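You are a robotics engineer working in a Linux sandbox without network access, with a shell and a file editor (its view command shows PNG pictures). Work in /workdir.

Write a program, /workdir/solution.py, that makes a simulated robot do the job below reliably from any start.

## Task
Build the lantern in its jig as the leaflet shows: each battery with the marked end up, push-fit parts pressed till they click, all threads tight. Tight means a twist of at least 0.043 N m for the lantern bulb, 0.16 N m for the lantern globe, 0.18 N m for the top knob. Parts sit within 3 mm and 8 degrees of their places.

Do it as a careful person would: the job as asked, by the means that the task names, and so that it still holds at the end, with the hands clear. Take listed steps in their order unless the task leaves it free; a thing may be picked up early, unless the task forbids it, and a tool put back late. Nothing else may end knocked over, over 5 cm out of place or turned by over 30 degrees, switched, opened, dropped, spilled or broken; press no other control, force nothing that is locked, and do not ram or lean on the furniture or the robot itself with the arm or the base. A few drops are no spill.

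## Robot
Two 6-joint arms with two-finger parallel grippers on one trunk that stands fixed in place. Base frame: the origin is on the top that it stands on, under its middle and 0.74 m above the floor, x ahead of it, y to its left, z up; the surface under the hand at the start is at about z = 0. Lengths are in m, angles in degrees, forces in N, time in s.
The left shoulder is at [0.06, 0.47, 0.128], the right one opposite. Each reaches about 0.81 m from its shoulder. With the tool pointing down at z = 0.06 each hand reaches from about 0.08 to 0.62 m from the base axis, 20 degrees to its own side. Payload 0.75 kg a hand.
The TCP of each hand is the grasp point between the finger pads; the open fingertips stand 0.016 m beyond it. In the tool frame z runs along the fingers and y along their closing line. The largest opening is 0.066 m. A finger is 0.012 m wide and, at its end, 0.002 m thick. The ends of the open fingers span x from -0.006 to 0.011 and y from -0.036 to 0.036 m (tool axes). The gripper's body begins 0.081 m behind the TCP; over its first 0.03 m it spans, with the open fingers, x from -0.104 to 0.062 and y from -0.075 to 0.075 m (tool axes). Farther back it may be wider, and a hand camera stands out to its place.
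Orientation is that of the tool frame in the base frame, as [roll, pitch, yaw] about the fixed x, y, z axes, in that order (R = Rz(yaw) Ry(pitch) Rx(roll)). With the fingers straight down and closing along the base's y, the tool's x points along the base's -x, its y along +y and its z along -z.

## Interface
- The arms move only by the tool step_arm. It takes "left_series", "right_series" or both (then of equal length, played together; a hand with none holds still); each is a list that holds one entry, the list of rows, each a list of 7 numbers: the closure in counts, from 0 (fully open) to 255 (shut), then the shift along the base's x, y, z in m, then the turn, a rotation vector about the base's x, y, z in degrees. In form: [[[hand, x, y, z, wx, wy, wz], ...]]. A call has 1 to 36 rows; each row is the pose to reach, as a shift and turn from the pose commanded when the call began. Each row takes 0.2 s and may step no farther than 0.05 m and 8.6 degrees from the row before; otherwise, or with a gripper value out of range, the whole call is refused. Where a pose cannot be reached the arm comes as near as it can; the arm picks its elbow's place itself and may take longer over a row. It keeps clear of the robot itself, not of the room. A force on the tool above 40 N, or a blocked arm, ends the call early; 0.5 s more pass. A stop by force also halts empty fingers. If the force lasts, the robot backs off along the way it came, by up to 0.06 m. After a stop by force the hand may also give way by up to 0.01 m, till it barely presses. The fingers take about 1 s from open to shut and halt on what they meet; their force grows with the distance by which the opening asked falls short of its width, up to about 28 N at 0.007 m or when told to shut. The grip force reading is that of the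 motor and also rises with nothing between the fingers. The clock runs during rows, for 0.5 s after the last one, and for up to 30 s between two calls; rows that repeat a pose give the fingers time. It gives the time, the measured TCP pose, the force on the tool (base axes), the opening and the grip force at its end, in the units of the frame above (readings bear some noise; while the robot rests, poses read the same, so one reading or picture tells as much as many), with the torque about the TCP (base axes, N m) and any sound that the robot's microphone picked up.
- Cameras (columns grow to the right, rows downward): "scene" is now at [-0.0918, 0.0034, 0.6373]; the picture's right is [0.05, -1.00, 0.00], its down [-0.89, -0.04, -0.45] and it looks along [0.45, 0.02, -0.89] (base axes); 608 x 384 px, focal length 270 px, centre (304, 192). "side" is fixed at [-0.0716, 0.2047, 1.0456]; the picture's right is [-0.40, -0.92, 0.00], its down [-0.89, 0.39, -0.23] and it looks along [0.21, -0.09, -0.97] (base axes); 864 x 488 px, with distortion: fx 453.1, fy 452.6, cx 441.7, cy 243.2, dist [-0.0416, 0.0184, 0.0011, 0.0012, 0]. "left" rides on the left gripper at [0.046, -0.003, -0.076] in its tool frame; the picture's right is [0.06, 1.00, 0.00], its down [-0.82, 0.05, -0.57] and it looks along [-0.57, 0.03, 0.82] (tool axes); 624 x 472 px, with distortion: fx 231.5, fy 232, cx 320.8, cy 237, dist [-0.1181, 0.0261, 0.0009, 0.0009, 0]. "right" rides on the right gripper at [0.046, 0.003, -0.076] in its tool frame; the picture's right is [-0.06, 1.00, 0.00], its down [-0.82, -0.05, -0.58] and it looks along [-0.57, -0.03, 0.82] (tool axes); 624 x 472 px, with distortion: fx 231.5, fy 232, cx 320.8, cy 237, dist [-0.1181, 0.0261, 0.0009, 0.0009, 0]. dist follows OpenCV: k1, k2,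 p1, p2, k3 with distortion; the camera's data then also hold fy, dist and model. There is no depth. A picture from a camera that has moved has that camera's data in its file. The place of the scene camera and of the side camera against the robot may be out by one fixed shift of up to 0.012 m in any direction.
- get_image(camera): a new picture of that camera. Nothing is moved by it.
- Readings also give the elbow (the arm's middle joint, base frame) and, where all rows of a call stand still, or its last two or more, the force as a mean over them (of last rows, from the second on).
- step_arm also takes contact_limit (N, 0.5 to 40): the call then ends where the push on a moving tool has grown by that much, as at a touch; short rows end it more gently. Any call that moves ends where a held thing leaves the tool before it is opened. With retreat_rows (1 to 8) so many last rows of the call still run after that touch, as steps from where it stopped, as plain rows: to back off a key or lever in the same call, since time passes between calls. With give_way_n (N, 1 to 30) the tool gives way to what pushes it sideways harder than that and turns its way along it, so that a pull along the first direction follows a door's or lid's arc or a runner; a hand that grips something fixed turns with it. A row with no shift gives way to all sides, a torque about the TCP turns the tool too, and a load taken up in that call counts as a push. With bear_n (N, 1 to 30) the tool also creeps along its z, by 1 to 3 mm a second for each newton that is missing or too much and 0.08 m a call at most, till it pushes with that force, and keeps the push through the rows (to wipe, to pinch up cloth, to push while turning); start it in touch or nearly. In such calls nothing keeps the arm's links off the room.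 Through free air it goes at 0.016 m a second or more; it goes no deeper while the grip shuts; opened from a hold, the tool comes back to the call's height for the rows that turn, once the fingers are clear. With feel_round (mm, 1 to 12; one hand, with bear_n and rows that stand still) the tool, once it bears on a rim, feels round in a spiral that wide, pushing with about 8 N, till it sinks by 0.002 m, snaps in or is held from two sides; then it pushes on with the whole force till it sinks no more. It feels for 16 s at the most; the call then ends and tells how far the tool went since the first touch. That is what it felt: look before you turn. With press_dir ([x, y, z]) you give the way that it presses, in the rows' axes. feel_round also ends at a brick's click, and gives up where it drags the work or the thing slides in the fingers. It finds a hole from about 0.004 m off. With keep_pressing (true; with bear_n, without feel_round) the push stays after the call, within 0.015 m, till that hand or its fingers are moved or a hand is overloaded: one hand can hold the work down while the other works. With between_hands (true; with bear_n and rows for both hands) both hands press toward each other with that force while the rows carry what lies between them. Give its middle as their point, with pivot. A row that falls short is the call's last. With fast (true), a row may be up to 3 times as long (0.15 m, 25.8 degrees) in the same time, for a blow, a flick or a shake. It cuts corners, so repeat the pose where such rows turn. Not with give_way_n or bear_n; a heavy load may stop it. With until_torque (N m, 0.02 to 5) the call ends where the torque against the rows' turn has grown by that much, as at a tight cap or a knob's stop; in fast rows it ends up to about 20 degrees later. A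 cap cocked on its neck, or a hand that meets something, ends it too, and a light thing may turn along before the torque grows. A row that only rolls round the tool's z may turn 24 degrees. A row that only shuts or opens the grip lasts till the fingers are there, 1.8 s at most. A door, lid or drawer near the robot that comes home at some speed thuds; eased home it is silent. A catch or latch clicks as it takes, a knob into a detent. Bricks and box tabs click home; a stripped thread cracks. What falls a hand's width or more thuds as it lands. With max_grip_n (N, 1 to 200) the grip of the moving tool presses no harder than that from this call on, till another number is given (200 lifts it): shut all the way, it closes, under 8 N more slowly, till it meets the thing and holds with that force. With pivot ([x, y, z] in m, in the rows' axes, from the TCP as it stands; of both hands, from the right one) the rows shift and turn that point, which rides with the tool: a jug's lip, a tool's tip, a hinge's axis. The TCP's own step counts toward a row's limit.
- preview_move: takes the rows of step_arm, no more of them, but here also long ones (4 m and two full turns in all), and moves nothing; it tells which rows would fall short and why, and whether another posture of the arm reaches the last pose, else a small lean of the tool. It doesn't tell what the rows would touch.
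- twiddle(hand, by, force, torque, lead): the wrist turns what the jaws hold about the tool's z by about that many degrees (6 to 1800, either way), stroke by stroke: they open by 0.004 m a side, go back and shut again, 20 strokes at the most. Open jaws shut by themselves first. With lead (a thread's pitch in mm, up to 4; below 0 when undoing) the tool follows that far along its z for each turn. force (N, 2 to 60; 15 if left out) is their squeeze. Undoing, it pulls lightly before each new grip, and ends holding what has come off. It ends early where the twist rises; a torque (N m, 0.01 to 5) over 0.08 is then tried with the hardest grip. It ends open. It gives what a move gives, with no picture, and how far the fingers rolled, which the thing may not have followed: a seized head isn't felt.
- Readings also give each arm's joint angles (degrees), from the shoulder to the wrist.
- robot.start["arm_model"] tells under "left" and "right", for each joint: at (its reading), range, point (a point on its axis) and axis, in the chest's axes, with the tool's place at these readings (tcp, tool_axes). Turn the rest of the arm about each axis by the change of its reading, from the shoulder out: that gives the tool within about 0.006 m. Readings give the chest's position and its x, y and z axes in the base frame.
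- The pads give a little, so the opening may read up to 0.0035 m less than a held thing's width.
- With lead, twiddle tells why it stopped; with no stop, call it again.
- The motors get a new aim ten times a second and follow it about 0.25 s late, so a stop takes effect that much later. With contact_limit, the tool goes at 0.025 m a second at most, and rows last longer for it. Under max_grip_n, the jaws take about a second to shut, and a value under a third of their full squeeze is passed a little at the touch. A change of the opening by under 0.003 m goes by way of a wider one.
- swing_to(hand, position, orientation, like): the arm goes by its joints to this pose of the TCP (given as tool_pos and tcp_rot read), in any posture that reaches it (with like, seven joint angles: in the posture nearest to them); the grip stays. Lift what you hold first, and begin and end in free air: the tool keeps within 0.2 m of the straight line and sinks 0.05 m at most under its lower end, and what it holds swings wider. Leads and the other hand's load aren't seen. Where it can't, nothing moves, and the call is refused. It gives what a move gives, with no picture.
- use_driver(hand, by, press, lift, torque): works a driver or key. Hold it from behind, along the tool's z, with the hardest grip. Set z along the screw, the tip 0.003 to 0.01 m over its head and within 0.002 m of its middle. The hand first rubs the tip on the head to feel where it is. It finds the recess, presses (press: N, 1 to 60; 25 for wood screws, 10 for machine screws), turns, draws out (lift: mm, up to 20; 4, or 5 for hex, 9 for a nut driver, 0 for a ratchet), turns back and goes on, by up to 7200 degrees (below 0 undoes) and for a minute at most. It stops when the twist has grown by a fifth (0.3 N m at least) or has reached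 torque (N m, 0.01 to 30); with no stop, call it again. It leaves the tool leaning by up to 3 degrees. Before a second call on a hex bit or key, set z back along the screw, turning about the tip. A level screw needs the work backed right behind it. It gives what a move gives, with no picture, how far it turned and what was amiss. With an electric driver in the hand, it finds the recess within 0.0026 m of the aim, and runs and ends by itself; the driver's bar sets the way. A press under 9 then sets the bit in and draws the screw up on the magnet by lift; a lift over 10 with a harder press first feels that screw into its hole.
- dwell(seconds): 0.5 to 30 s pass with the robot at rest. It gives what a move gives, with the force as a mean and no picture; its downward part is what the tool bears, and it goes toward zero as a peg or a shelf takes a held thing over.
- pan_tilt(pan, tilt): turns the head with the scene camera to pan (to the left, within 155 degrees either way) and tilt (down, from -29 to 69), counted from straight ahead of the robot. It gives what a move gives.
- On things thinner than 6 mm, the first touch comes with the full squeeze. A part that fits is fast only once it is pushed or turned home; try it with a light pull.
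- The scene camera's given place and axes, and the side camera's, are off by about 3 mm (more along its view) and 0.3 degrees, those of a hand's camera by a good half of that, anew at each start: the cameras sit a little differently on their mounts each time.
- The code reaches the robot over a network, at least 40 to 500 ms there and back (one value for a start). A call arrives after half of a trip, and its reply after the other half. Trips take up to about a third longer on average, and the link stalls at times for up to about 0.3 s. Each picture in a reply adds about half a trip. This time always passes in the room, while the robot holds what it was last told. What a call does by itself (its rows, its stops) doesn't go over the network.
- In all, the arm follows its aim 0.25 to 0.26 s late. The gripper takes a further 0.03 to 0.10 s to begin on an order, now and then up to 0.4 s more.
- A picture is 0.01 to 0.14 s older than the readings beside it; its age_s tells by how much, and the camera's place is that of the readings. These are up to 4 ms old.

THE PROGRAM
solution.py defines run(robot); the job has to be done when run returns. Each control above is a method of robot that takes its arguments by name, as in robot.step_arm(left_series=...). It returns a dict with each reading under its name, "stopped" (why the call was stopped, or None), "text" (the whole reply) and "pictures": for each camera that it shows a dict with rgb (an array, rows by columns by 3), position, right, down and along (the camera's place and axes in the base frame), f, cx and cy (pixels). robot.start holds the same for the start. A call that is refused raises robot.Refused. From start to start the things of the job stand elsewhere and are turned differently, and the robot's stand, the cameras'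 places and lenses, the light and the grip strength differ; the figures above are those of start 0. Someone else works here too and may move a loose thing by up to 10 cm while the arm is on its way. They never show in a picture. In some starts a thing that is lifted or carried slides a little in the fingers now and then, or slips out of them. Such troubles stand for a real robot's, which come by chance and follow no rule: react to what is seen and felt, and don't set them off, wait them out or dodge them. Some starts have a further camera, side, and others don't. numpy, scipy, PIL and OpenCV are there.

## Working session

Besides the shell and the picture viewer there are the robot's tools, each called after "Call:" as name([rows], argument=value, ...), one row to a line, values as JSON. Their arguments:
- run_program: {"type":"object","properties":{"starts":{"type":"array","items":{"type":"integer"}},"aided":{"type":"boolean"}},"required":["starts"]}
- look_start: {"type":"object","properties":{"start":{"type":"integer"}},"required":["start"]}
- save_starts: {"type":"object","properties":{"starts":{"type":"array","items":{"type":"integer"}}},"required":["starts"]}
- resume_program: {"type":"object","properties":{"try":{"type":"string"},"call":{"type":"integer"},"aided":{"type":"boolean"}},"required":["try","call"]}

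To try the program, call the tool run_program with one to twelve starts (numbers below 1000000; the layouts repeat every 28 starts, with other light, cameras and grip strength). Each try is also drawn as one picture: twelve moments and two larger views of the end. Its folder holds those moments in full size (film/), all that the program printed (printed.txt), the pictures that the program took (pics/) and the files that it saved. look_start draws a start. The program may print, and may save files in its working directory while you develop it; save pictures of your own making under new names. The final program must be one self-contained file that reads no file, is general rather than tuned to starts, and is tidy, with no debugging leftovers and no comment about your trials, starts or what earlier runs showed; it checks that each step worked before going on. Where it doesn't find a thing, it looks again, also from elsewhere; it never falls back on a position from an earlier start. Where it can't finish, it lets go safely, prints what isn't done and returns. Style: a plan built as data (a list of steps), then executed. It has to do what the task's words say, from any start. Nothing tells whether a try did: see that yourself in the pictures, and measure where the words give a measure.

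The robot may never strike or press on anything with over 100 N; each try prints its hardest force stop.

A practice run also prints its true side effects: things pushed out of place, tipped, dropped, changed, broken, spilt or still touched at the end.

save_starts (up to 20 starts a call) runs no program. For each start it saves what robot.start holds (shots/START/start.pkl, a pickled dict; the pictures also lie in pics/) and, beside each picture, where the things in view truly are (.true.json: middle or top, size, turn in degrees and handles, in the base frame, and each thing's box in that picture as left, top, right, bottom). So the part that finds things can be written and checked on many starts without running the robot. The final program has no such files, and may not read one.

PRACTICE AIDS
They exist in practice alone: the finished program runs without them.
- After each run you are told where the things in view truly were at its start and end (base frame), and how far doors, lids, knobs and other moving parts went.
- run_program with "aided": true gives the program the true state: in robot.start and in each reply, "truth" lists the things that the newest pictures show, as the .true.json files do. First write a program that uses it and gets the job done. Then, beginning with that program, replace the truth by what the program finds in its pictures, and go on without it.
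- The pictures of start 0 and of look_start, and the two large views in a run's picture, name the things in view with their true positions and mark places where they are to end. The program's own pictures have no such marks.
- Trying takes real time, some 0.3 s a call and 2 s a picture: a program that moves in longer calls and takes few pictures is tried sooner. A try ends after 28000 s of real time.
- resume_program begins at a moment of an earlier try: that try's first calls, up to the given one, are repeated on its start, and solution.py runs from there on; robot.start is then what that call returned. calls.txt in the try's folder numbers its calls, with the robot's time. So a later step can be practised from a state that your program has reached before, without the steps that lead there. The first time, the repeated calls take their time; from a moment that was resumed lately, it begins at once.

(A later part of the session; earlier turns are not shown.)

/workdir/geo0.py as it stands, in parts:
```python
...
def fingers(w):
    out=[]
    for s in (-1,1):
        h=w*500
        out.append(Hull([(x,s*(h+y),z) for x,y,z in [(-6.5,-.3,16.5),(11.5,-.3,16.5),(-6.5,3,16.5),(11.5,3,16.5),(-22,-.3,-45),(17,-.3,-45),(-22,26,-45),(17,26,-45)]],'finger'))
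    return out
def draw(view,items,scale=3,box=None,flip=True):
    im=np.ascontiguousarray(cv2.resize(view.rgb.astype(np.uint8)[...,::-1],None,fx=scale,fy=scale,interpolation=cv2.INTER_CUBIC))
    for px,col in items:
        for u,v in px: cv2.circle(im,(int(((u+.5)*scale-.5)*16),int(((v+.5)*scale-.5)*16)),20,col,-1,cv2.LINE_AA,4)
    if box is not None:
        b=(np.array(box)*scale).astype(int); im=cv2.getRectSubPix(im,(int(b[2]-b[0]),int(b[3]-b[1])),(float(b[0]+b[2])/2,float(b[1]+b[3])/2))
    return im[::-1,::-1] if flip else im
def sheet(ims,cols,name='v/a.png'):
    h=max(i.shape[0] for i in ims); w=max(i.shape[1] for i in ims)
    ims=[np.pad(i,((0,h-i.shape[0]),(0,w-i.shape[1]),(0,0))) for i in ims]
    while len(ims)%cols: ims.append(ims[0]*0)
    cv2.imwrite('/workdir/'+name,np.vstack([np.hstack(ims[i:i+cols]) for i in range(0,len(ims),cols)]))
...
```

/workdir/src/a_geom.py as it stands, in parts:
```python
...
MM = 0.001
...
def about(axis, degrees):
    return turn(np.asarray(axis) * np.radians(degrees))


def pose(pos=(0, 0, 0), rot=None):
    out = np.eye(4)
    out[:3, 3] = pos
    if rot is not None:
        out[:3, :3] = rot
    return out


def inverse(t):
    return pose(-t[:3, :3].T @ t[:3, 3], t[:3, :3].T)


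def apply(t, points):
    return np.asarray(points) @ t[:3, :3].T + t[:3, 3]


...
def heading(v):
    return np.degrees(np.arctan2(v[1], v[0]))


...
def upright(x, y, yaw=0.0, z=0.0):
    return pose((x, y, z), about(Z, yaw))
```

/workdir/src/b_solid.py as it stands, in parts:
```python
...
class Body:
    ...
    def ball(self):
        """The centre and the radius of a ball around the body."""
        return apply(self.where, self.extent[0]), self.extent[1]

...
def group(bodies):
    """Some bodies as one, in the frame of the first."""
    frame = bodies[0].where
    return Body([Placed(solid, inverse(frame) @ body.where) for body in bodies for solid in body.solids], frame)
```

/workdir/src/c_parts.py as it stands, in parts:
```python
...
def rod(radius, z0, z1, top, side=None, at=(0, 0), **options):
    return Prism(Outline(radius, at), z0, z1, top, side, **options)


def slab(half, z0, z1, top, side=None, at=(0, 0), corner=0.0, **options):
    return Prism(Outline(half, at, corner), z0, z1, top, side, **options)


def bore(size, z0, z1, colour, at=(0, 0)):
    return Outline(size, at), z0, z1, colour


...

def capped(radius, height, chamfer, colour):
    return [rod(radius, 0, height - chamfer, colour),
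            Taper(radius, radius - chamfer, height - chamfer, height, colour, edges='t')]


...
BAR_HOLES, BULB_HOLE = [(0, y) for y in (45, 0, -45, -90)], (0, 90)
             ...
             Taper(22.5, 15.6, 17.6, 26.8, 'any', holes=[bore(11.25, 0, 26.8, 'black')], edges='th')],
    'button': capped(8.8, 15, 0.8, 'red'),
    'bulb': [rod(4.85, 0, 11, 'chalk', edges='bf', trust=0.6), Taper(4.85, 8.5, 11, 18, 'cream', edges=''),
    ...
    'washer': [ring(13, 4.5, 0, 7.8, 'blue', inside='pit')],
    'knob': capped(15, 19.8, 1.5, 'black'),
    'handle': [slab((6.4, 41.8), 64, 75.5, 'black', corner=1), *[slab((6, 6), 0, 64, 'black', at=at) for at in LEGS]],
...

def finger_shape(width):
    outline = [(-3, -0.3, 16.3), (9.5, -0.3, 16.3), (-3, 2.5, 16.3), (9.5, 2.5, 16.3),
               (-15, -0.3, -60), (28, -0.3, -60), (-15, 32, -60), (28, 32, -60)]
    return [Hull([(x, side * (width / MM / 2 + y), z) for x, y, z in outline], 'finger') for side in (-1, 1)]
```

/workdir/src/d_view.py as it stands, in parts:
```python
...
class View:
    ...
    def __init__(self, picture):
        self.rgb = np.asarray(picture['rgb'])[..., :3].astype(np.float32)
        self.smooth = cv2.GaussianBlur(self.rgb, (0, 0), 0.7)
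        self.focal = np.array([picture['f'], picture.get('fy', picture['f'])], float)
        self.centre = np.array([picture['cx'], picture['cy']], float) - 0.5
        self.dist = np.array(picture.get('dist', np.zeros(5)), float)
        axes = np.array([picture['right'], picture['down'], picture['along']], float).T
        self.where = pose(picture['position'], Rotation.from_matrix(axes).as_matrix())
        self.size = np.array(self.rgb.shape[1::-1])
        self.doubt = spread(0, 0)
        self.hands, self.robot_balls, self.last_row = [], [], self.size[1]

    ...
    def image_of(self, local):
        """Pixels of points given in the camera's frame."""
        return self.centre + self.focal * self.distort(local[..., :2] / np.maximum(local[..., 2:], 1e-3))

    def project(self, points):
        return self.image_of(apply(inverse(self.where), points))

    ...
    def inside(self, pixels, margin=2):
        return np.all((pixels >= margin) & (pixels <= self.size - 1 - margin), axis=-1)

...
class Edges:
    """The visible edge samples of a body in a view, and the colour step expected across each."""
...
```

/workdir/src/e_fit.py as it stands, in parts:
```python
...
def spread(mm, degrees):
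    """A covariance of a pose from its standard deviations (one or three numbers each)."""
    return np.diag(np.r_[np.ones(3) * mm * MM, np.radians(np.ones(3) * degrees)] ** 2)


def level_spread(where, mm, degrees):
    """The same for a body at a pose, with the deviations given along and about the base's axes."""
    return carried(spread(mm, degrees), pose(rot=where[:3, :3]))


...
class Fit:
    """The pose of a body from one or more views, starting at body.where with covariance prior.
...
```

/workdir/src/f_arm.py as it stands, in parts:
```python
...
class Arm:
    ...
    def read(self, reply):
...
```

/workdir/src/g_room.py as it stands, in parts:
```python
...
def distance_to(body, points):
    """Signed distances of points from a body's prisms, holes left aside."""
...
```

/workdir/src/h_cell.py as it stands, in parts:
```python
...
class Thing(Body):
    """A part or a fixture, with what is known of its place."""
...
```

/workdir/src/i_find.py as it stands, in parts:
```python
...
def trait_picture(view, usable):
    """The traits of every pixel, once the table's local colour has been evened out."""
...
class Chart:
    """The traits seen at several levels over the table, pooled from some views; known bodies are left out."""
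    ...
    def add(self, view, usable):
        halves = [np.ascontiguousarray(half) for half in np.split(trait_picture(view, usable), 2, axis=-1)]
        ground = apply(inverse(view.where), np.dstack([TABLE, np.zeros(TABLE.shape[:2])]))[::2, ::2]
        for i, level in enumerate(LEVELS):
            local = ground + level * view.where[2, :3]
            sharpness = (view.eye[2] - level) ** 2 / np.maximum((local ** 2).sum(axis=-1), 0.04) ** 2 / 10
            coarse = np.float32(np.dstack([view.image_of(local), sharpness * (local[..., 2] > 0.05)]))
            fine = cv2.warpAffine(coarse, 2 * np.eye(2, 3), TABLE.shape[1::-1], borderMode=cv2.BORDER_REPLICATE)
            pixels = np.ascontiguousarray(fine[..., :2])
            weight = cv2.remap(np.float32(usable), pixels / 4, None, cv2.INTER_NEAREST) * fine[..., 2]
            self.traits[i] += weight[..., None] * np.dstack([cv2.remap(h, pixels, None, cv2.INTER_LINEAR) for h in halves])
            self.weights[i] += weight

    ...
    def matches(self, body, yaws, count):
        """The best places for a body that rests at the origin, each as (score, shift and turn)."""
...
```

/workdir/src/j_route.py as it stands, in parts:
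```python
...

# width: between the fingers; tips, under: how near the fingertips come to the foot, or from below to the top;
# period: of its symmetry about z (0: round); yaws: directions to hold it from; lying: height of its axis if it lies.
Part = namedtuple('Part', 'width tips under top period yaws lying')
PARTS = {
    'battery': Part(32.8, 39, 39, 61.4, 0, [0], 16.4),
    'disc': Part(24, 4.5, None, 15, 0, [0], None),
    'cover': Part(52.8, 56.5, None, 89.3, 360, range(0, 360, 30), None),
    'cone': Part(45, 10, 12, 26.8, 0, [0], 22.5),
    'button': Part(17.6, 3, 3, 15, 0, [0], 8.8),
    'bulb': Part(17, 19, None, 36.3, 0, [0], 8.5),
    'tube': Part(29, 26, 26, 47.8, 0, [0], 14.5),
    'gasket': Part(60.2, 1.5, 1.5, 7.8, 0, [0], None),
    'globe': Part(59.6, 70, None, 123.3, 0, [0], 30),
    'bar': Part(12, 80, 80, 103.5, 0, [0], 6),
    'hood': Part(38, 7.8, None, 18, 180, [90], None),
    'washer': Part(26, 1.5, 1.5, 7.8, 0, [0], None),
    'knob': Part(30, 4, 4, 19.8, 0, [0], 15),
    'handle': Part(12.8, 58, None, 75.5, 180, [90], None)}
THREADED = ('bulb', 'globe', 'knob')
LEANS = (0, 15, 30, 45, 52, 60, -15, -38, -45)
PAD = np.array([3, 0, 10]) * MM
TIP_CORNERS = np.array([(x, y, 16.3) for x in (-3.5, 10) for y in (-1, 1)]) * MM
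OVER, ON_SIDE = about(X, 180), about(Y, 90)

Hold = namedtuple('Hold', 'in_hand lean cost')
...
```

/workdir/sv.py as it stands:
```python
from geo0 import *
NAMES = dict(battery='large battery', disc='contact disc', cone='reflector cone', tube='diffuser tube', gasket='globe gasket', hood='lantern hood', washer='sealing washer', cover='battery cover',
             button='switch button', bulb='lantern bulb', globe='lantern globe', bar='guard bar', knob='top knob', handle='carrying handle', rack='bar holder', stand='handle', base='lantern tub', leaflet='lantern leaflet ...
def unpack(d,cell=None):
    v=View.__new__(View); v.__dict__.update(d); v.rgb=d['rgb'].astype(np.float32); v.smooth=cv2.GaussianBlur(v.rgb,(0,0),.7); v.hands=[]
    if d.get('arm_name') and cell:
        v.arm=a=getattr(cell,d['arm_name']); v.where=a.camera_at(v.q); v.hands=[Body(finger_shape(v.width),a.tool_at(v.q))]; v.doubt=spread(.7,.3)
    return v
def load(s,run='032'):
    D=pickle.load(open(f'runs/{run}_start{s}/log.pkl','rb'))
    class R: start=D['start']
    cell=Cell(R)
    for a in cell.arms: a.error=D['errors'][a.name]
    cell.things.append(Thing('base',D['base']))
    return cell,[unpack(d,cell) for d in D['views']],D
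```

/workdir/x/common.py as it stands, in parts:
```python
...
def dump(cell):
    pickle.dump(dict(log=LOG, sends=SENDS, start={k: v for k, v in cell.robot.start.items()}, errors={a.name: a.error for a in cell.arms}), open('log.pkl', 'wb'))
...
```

```bash
cd /workdir; python3 - <<'EOF'
def sub(f,a,b,n=1):
    s=open(f).read(); assert s.count(a)>=1,(f,a); open(f,'w').write(s.replace(a,b,n))
f='src/c_parts.py'
sub(f,"""}


def finger_shape""","""    'leaflet': [slab((1, 217), 0, 297, 'white', edges=''), slab((1, 36), 10, 82, 'yellow', at=(-0.2, -135), edges='tbf')],
}


def finger_shape""")
sub(f,"    'button': capped(8.8, 15, 0.8, 'red'),","    'button': capped(8.8, 15, 0.8, 'red', 4.2, 'well'),")
sub(f,"    'knob': capped(15, 19.8, 1.5, 'black'),","    'knob': capped(15, 19.8, 1.5, 'black', 4.2, 'pit'),")
sub(f,"""def capped(radius, height, chamfer, colour):
    return [rod(radius, 0, height - chamfer, colour),""","""def capped(radius, height, chamfer, colour, hole, inside):
    return [rod(radius, 0, height - chamfer, colour, holes=[bore(hole, 0, 9, inside)]),""")
sub(f,"""

def finger_shape""","""
# width: between the fingers; tips, under: how near the fingertips come to the foot, or from below to the top;
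# period: of its symmetry about z (0: round); yaws: directions to hold it from; lying: height of its axis if it lies.
@@PARTS
OVER, ON_SIDE = about(X, 180), about(Y, 90)
CONTENTS = {'rack': [('bar', pose(np.r_[at, 6] * MM)) for at in BAR_HOLES], 'stand': [('handle', pose(Z * 4 * MM))]}


def rests_of(kind):
    \"\"\"The poses in which a thing can rest on the table at the origin, the upright one first, with their yaw periods.\"\"\"
    if kind not in PARTS:
        return [(pose(rot=about(Y, 26 * (kind == 'leaflet'))), 180 if kind == 'stand' else 360)]
    part = PARTS[kind]
    rests = [(pose(), part.period)]
    if kind not in REVERSIBLE + ('cover', 'globe'):
        rests.append((pose(Z * part.top * MM, OVER), part.period))
    if part.lying:
        rests.append((pose(np.array([-part.top / 2, 0, part.lying]) * MM, ON_SIDE), 180 if kind in REVERSIBLE else 360))
    return rests


def finger_shape""")
s=open('src/j_route.py').read()
parts=s[s.index("Part = namedtuple"):s.index("LEANS = ")]
s=s.replace(s[s.index("# width: between"):s.index("LEANS = ")],"").replace("OVER, ON_SIDE = about(X, 180), about(Y, 90)\n","")
open('src/j_route.py','w').write(s)
sub(f,"@@PARTS\n",parts+"REVERSIBLE = ('tube', 'gasket', 'bar', 'washer')\n")
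f='src/i_find.py'
sub(f,"""        halves = [np.ascontiguousarray(half) for half in np.split(trait_picture(view, usable), 2, axis=-1)]
""","""        if view.traits is None:
            view.traits = [np.ascontiguousarray(half) for half in np.split(trait_picture(view, usable), 2, axis=-1)]
""")
sub(f,"for h in halves])","for h in view.traits])")
sub('src/d_view.py',"        self.doubt = spread(0, 0)\n","        self.doubt, self.traits = spread(0, 0), None\n")
EOF
cat > src/i_scout.py <<'EOF'


ROUNDS = (('cover', 'hood', 'disc', 'rack', 'stand'), ('leaflet',), ('globe', 'battery', 'gasket', 'washer', 'knob'),
          ('button', 'bulb', 'tube', 'cone', 'bar', 'handle'))


def with_contents(kind, where):
    return [Thing(kind, where)] + [Thing(part, where @ at) for part, at in CONTENTS.get(kind, [])]


def best_views(body, views, count=3):
    """The views that show a body largest, clear of the fingers."""
    def worth(view):
        local = apply(inverse(view.where), body.ball[0])
        pixel = view.image_of(local)
        return (local[2] > 0.03 and view.inside(pixel, 15) and pixel[1] < 0.85 * view.last_row) / (local @ local)
    return [view for view in sorted(views, key=worth, reverse=True)[:count] if worth(view)]


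class Scout:
    """Finds the things and keeps track of where they are."""

    def __init__(self, cell):
        self.cell = cell

    def candidates(self, kind, chart, views, known, upright_only, count):
        """Poses at which a thing may be, the likeliest first, each as (merit, pose)."""
        found = []
        for rest, period in rests_of(kind)[:1 if upright_only else None]:
            yaws = range(-6, 7, 3) if kind == 'leaflet' else range(0, period or 1, 10)
            for score, spot in chart.matches(Thing(kind, rest), yaws, count + 2 + (kind == 'cover')):
                body = group(with_contents(kind, spot @ rest))
                if score < 0.45 or any(distance_to(other, body.ball[0]) < 0 for other in known):
                    continue
                prior = level_spread(body.where, (3, 3, 0.5), (0.3, 0.3, 1 if kind == 'leaflet' else 5))
                fit = Fit(body, best_views(body, views), prior, known, reaches=(5, 3, 2))
                found.append((score + fit.agreement * min(fit.count / 30, 1), fit.where, score, fit.agreement))
        return sorted(found, key=lambda candidate: -candidate[0])
EOF
sed -i 's/v.hands=\[\]$/v.hands=[]; v.traits=None/' sv.py
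cat > t7.py <<'EOF'
from sv import *
for s in map(int,sys.argv[1:]):
    cell,views,D=load(s); T=list(D['truth'].values()); sc=Scout(cell); out=[]; t0=time.time()
    for kinds in ROUNDS:
        known=cell.fixtures+cell.things; ch=Chart(views,known)
        for kind in kinds:
            if kind in ('bar','handle'): continue
            n=4 if kind=='battery' else 1
            m=sc.candidates(kind,ch,views,cell.things,True,n)
            tr=np.array([t['centre'][:2] for t in T if t['name']==NAMES[kind]] or [[np.nan,9]])
            out.append(kind+' '+' '.join('%.2f+%.2f%s'%(a,b,'x' if np.linalg.norm(tr-w[:2,3],axis=1).min()>.014 else '') for _,w,a,b in m[:n+1]))
            if kind in ('cover','rack','leaflet','stand'): out[-1]+=str([int(heading(w[:,0])) for _,w,a,b in m[:2]])
            if kind in ('cover','hood'): out[-1]+=str([t['yaw'] for t in T if t['name']==NAMES[kind]])
            for c in m[:n]: cell.things+=with_contents(kind,c[1])
    print(s,' | '.join(out),'%.0fs'%(time.time()-t0))
    pickle.dump([(t.kind,t.where) for t in cell.things],open('/tmp/found%d.pkl'%s,'wb'))
EOF
(python3 t7.py 1 9 18 > /tmp/o1 &  python3 t7.py 22 11 13 > /tmp/o2; wait; cat /tmp/o1 /tmp/o2)
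```

```text
1 cover 0.88+0.95 0.89+0.92[167, -102][77.0] | hood 0.90+0.95 0.87+0.79[-173.0] | disc 0.81+0.98 | rack 0.87+0.57 0.87+0.29[5, -172] | stand 0.90+0.83 0.88+0.38[0, 173] | leaflet 0.62+0.32 0.62+0.21[-2, 5] | globe 0.85+0.96 0.81+0.16x | battery 0.76+0.91 0.76+0.90 0.74+0.92 0.62+0.87 0.52+0.17x | gasket 0.63+0.98 | washer 0.86+0.95 | knob 0.93+0.99 0.79+0.29 | button 0.85+0.96 0.80+0.73x | bulb 0.82+0.91 0.56+0.13x | tube 0.66+0.82 0.69+0.13x | cone 0.72+0.41 0.72+0.29x 29s
9 cover 0.88+0.59 0.89+0.58[6, -173][-85.0] | hood 0.89+0.96 0.86+0.79[-25.0] | disc 0.82+0.95 | rack 0.91+0.56 0.91+0.44[0, -179] | stand 0.91+0.83 0.88+0.34[3, 90] | leaflet 0.59+0.77 0.57+0.49[1, 0] | globe 0.89+0.92 0.82+0.21x | battery 0.76+0.89 0.66+0.91 0.63+0.88 0.73+0.76 0.58+0.11x | gasket 0.69+0.99 | washer 0.80+0.96 0.59+0.11x | knob 0.93+0.96 0.79+0.32 | button 0.88+0.98 0.74+0.70x | bulb 0.78+0.88 0.58+0.30x | tube 0.67+0.75 0.70+0.19x | cone 0.70+0.13x 0.67+0.07x 24s
18 cover 0.88+0.96 0.88+0.93[7, -172][-82.0] | hood 0.89+0.95 0.87+0.78[-114.0] | disc 0.88+0.98 | rack 0.91+0.66 0.91+0.42[0, 179] | stand 0.92+0.88 0.89+0.14[3, 0] | leaflet 0.54+0.80 0.51+0.82[0, 0] | globe 0.83+0.94 0.81+0.18x | battery 0.75+0.91 0.76+0.88 0.73+0.86 0.70+0.89 0.55+0.25x | gasket 0.70+0.97 | washer 0.86+0.94 | knob 0.90+0.98 0.80+0.11 | button 0.87+0.98 0.80+0.68x | bulb 0.85+0.90 0.61+0.00x | tube 0.65+0.79 0.66+0.12x | cone 0.67+0.58 0.67+0.06x 26s
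22 cover 0.87+0.94 0.87+0.94[1, 92][-88.0] | hood 0.83+0.92 0.82+0.92[-95.0] | disc 0.76+0.89 | rack 0.88+0.53 0.89+0.50[167, -12] | stand 0.92+0.87 0.89+0.29[0, 169] | leaflet 0.56+0.84 0.52+0.76[0, -3] | globe 0.83+0.16x 0.78+0.13x | battery 0.80+0.92 0.74+0.83 0.50+0.98 0.59+0.88 0.52+0.29x | gasket 0.76+0.97 | washer 0.84+0.90 0.70+0.42x | knob 0.91+0.97 0.80+0.32 | button 0.86+0.97 0.89+0.51x | bulb 0.74+0.85 0.70+0.50x | tube 0.66+0.74 0.62+0.37x | cone 0.70+0.53 0.71+0.05x 24s
11 cover 0.88+0.97 0.88+0.93[-3, -93][-95.0] | hood 0.89+0.96 0.87+0.78[49.0] | disc 0.84+0.97 | rack 0.90+0.61 0.90+0.45[11, -168] | stand 0.91+0.87 0.90+0.32[0, 11] | leaflet 0.58+0.53 0.55+0.38[-1, -5] | globe 0.90+0.95 0.82+0.16x | battery 0.75+0.91 0.75+0.87 0.61+0.87 0.48+0.28x 0.49+0.11x | gasket 0.66+0.99 | washer 0.86+0.91 0.76+0.44x | knob 0.89+0.83 0.79+0.25 | button 0.90+0.98 0.78+0.77x | bulb 0.79+0.88 0.57+0.21x | tube 0.69+0.85 0.61+0.30x | cone 0.71+0.57 0.64+0.13x 23s
13 cover 0.89+0.96 0.89+0.92[90, -179][0.0] | hood 0.90+0.95 0.87+0.79[179.0] | disc 0.84+0.93 | rack 0.89+0.26 0.89+0.18[-7, 169] | stand 0.93+0.92 0.90+0.12[34, 168] | leaflet 0.57+0.76 0.54+0.51[0, 0] | globe 0.89+0.89 0.81+0.20x | battery 0.80+0.90 0.79+0.89 0.74+0.86 0.71+0.79 0.56+0.13x | gasket 0.78+0.96 | washer 0.87+0.96 | knob 0.86+0.99 0.80+0.12 | button 0.86+0.99 0.74+0.69x | bulb 0.84+0.89 0.58+0.22x | tube 0.70+0.75 0.64+0.21x | cone 0.73+0.67 0.65+0.09x 28s
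```

```bash
cd /workdir; cat > t9.py <<'EOF'
from sv import *
ims=[]
for s in (1,9,18,22,11,13):
    cell,views,D=load(s); T=list(D['truth'].values()); F=pickle.load(open('/tmp/found%d.pkl'%s,'rb'))
    w=[w for k,w in F if k=='cone'][0]
    if s==9: w=upright(.127,.264); 
    b=Thing('cone',w); vs=best_views(b,views)
    for v in vs[:2]:
        c=v.project(b.ball[0]); ims.append(draw(v,[],3,np.r_[c-35,c+35]))
for s in (13,22):
    cell,views,D=load(s); F=pickle.load(open('/tmp/found%d.pkl'%s,'rb'))
    b=group(with_contents('rack',[w for k,w in F if k=='rack'][0])); vs=best_views(b,views)
    for v in vs:
        c=v.project(b.ball[0]); ims.append(draw(v,[(Edges(v,b).pixels,(255,0,255))],.9,np.r_[c-116,c+116]))
sheet(ims,6)
EOF
python3 t9.py
```

```text
(no output)
```

View /workdir/v/a.png

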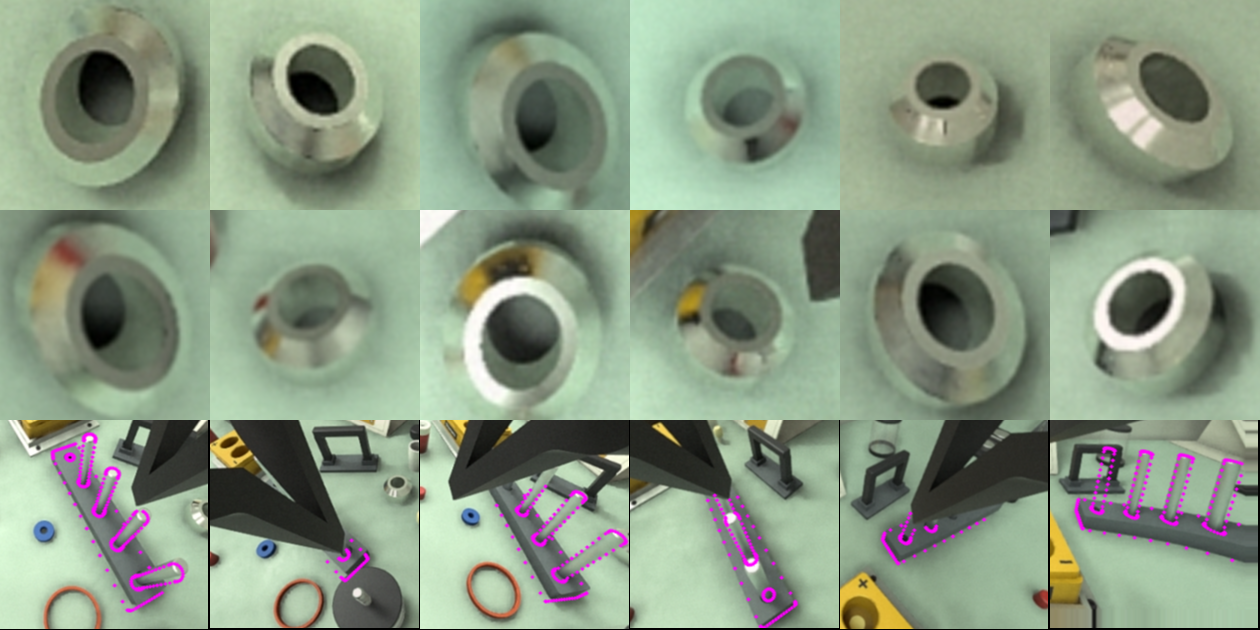

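```bash
cd /workdir; grep -h "fetch(\|lower(" x/e[3-8].py | cut -c1-210; grep -h "heard" runs/02[0-5]*/printed.txt | sort | uniq -c | cut -c1-200 | head; python3 - <<'EOF'
import pickle,glob
st=pickle.load(open(glob.glob('runs/027*/state_handle.pkl')[0],'rb'))
print([k for k in st['arms'][1]['reply']])
EOF
```

```text
            g, seat = fetch(cell, free(cell, 'battery'), at, 36, rot=rot)
            else: lower(g, seat, (31, 15, 2, -2))
        g, seat = fetch(cell, get(cell, 'disc'), (0, 0, 71.3), 11.5); save_held(cell, 'disc_over', g, seat)
        lower(g, seat, (8, 2, -2, -5)); release(cell, g, seat); save_state(cell, 'disc')
        g, seat = fetch(cell, get(cell, 'cover'), (0, 0, 37.4), 9, 50); save_held(cell, 'cover_over', g, seat)
        lower(g, seat, (7, 4, 1, -1, -3, -5, -7)); release(cell, g, seat); save_state(cell, 'cover')
        g, seat = fetch(cell, get(cell, 'cone'), (0, 0, 99), 29, leans=[0]); save_held(cell, 'cone_over', g, seat)
        lower(g, seat, (25, 20, 12, 6, 2, 0, -2)); save_held(cell, 'cone_low', g, seat); release(cell, g, shifted(seat, -Z * .006)); save_state(cell, 'cone')
        g, seat = fetch(cell, get(cell, 'button'), (-43.3, 0, 92.9), 9, 15); save_held(cell, 'button_over', g, seat)
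        lower(g, seat, (7, 4, 1, -1, -3, -5)); release(cell, g, seat); save_state(cell, 'button')
        g, seat = fetch(cell, get(cell, 'bulb'), (0, 0, 117), 11, leans=[0]); save_held(cell, 'bulb_over', g, seat)
        lower(g, seat, (9, 7, 5, 3)); save_held(cell, 'bulb_low', g, seat)
        g, seat = fetch(cell, get(cell, 'tube'), (0, 0, 119.7), 8, 36); save_held(cell, 'tube_over', g, seat)
        lower(g, seat, (6, 2, -2, -6, -9)); release(cell, g, seat); save_state(cell, 'tube')
        g, seat = fetch(cell, get(cell, 'gasket'), (0, 0, 92.9), 14.5, 78); save_held(cell, 'gasket_over', g, seat)
        lower(g, seat, (11, 6, 2, -1, -4, -7)); release(cell, g, seat); save_state(cell, 'gasket')
        g, seat = fetch(cell, get(cell, 'globe'), (0, 0, 100.7), 7, 70, leans=[0]); save_held(cell, 'globe_over', g, seat)
        lower(g, seat, (7, 5, 3, 1)); save_held(cell, 'globe_low', g, seat)
      1    >> 468 heard: snap
      1    >> 492 heard: snap
      1    >> 518 heard: snap
      1    >> 574 heard: snap
['stopped', 'text', 'clock', 'left_tool_pos', 'left_tcp_rot', 'left_ft_force', 'left_moment', 'left_grip_width', 'left_gripper_force', 'left_joint angles', 'left_elbow', 'right_tool_pos', 'right_tcp_rot', 'right_ft_force', 'right_moment', 'right_grip_width', 'right_gripper_force', 'right_joint angles', 'right_elbow', "right joints allow a turn about the tool's z of", 'chest position', 'chest axes', 'head pan, tilt', 'stops so far', 'truth', 'pictures']
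```

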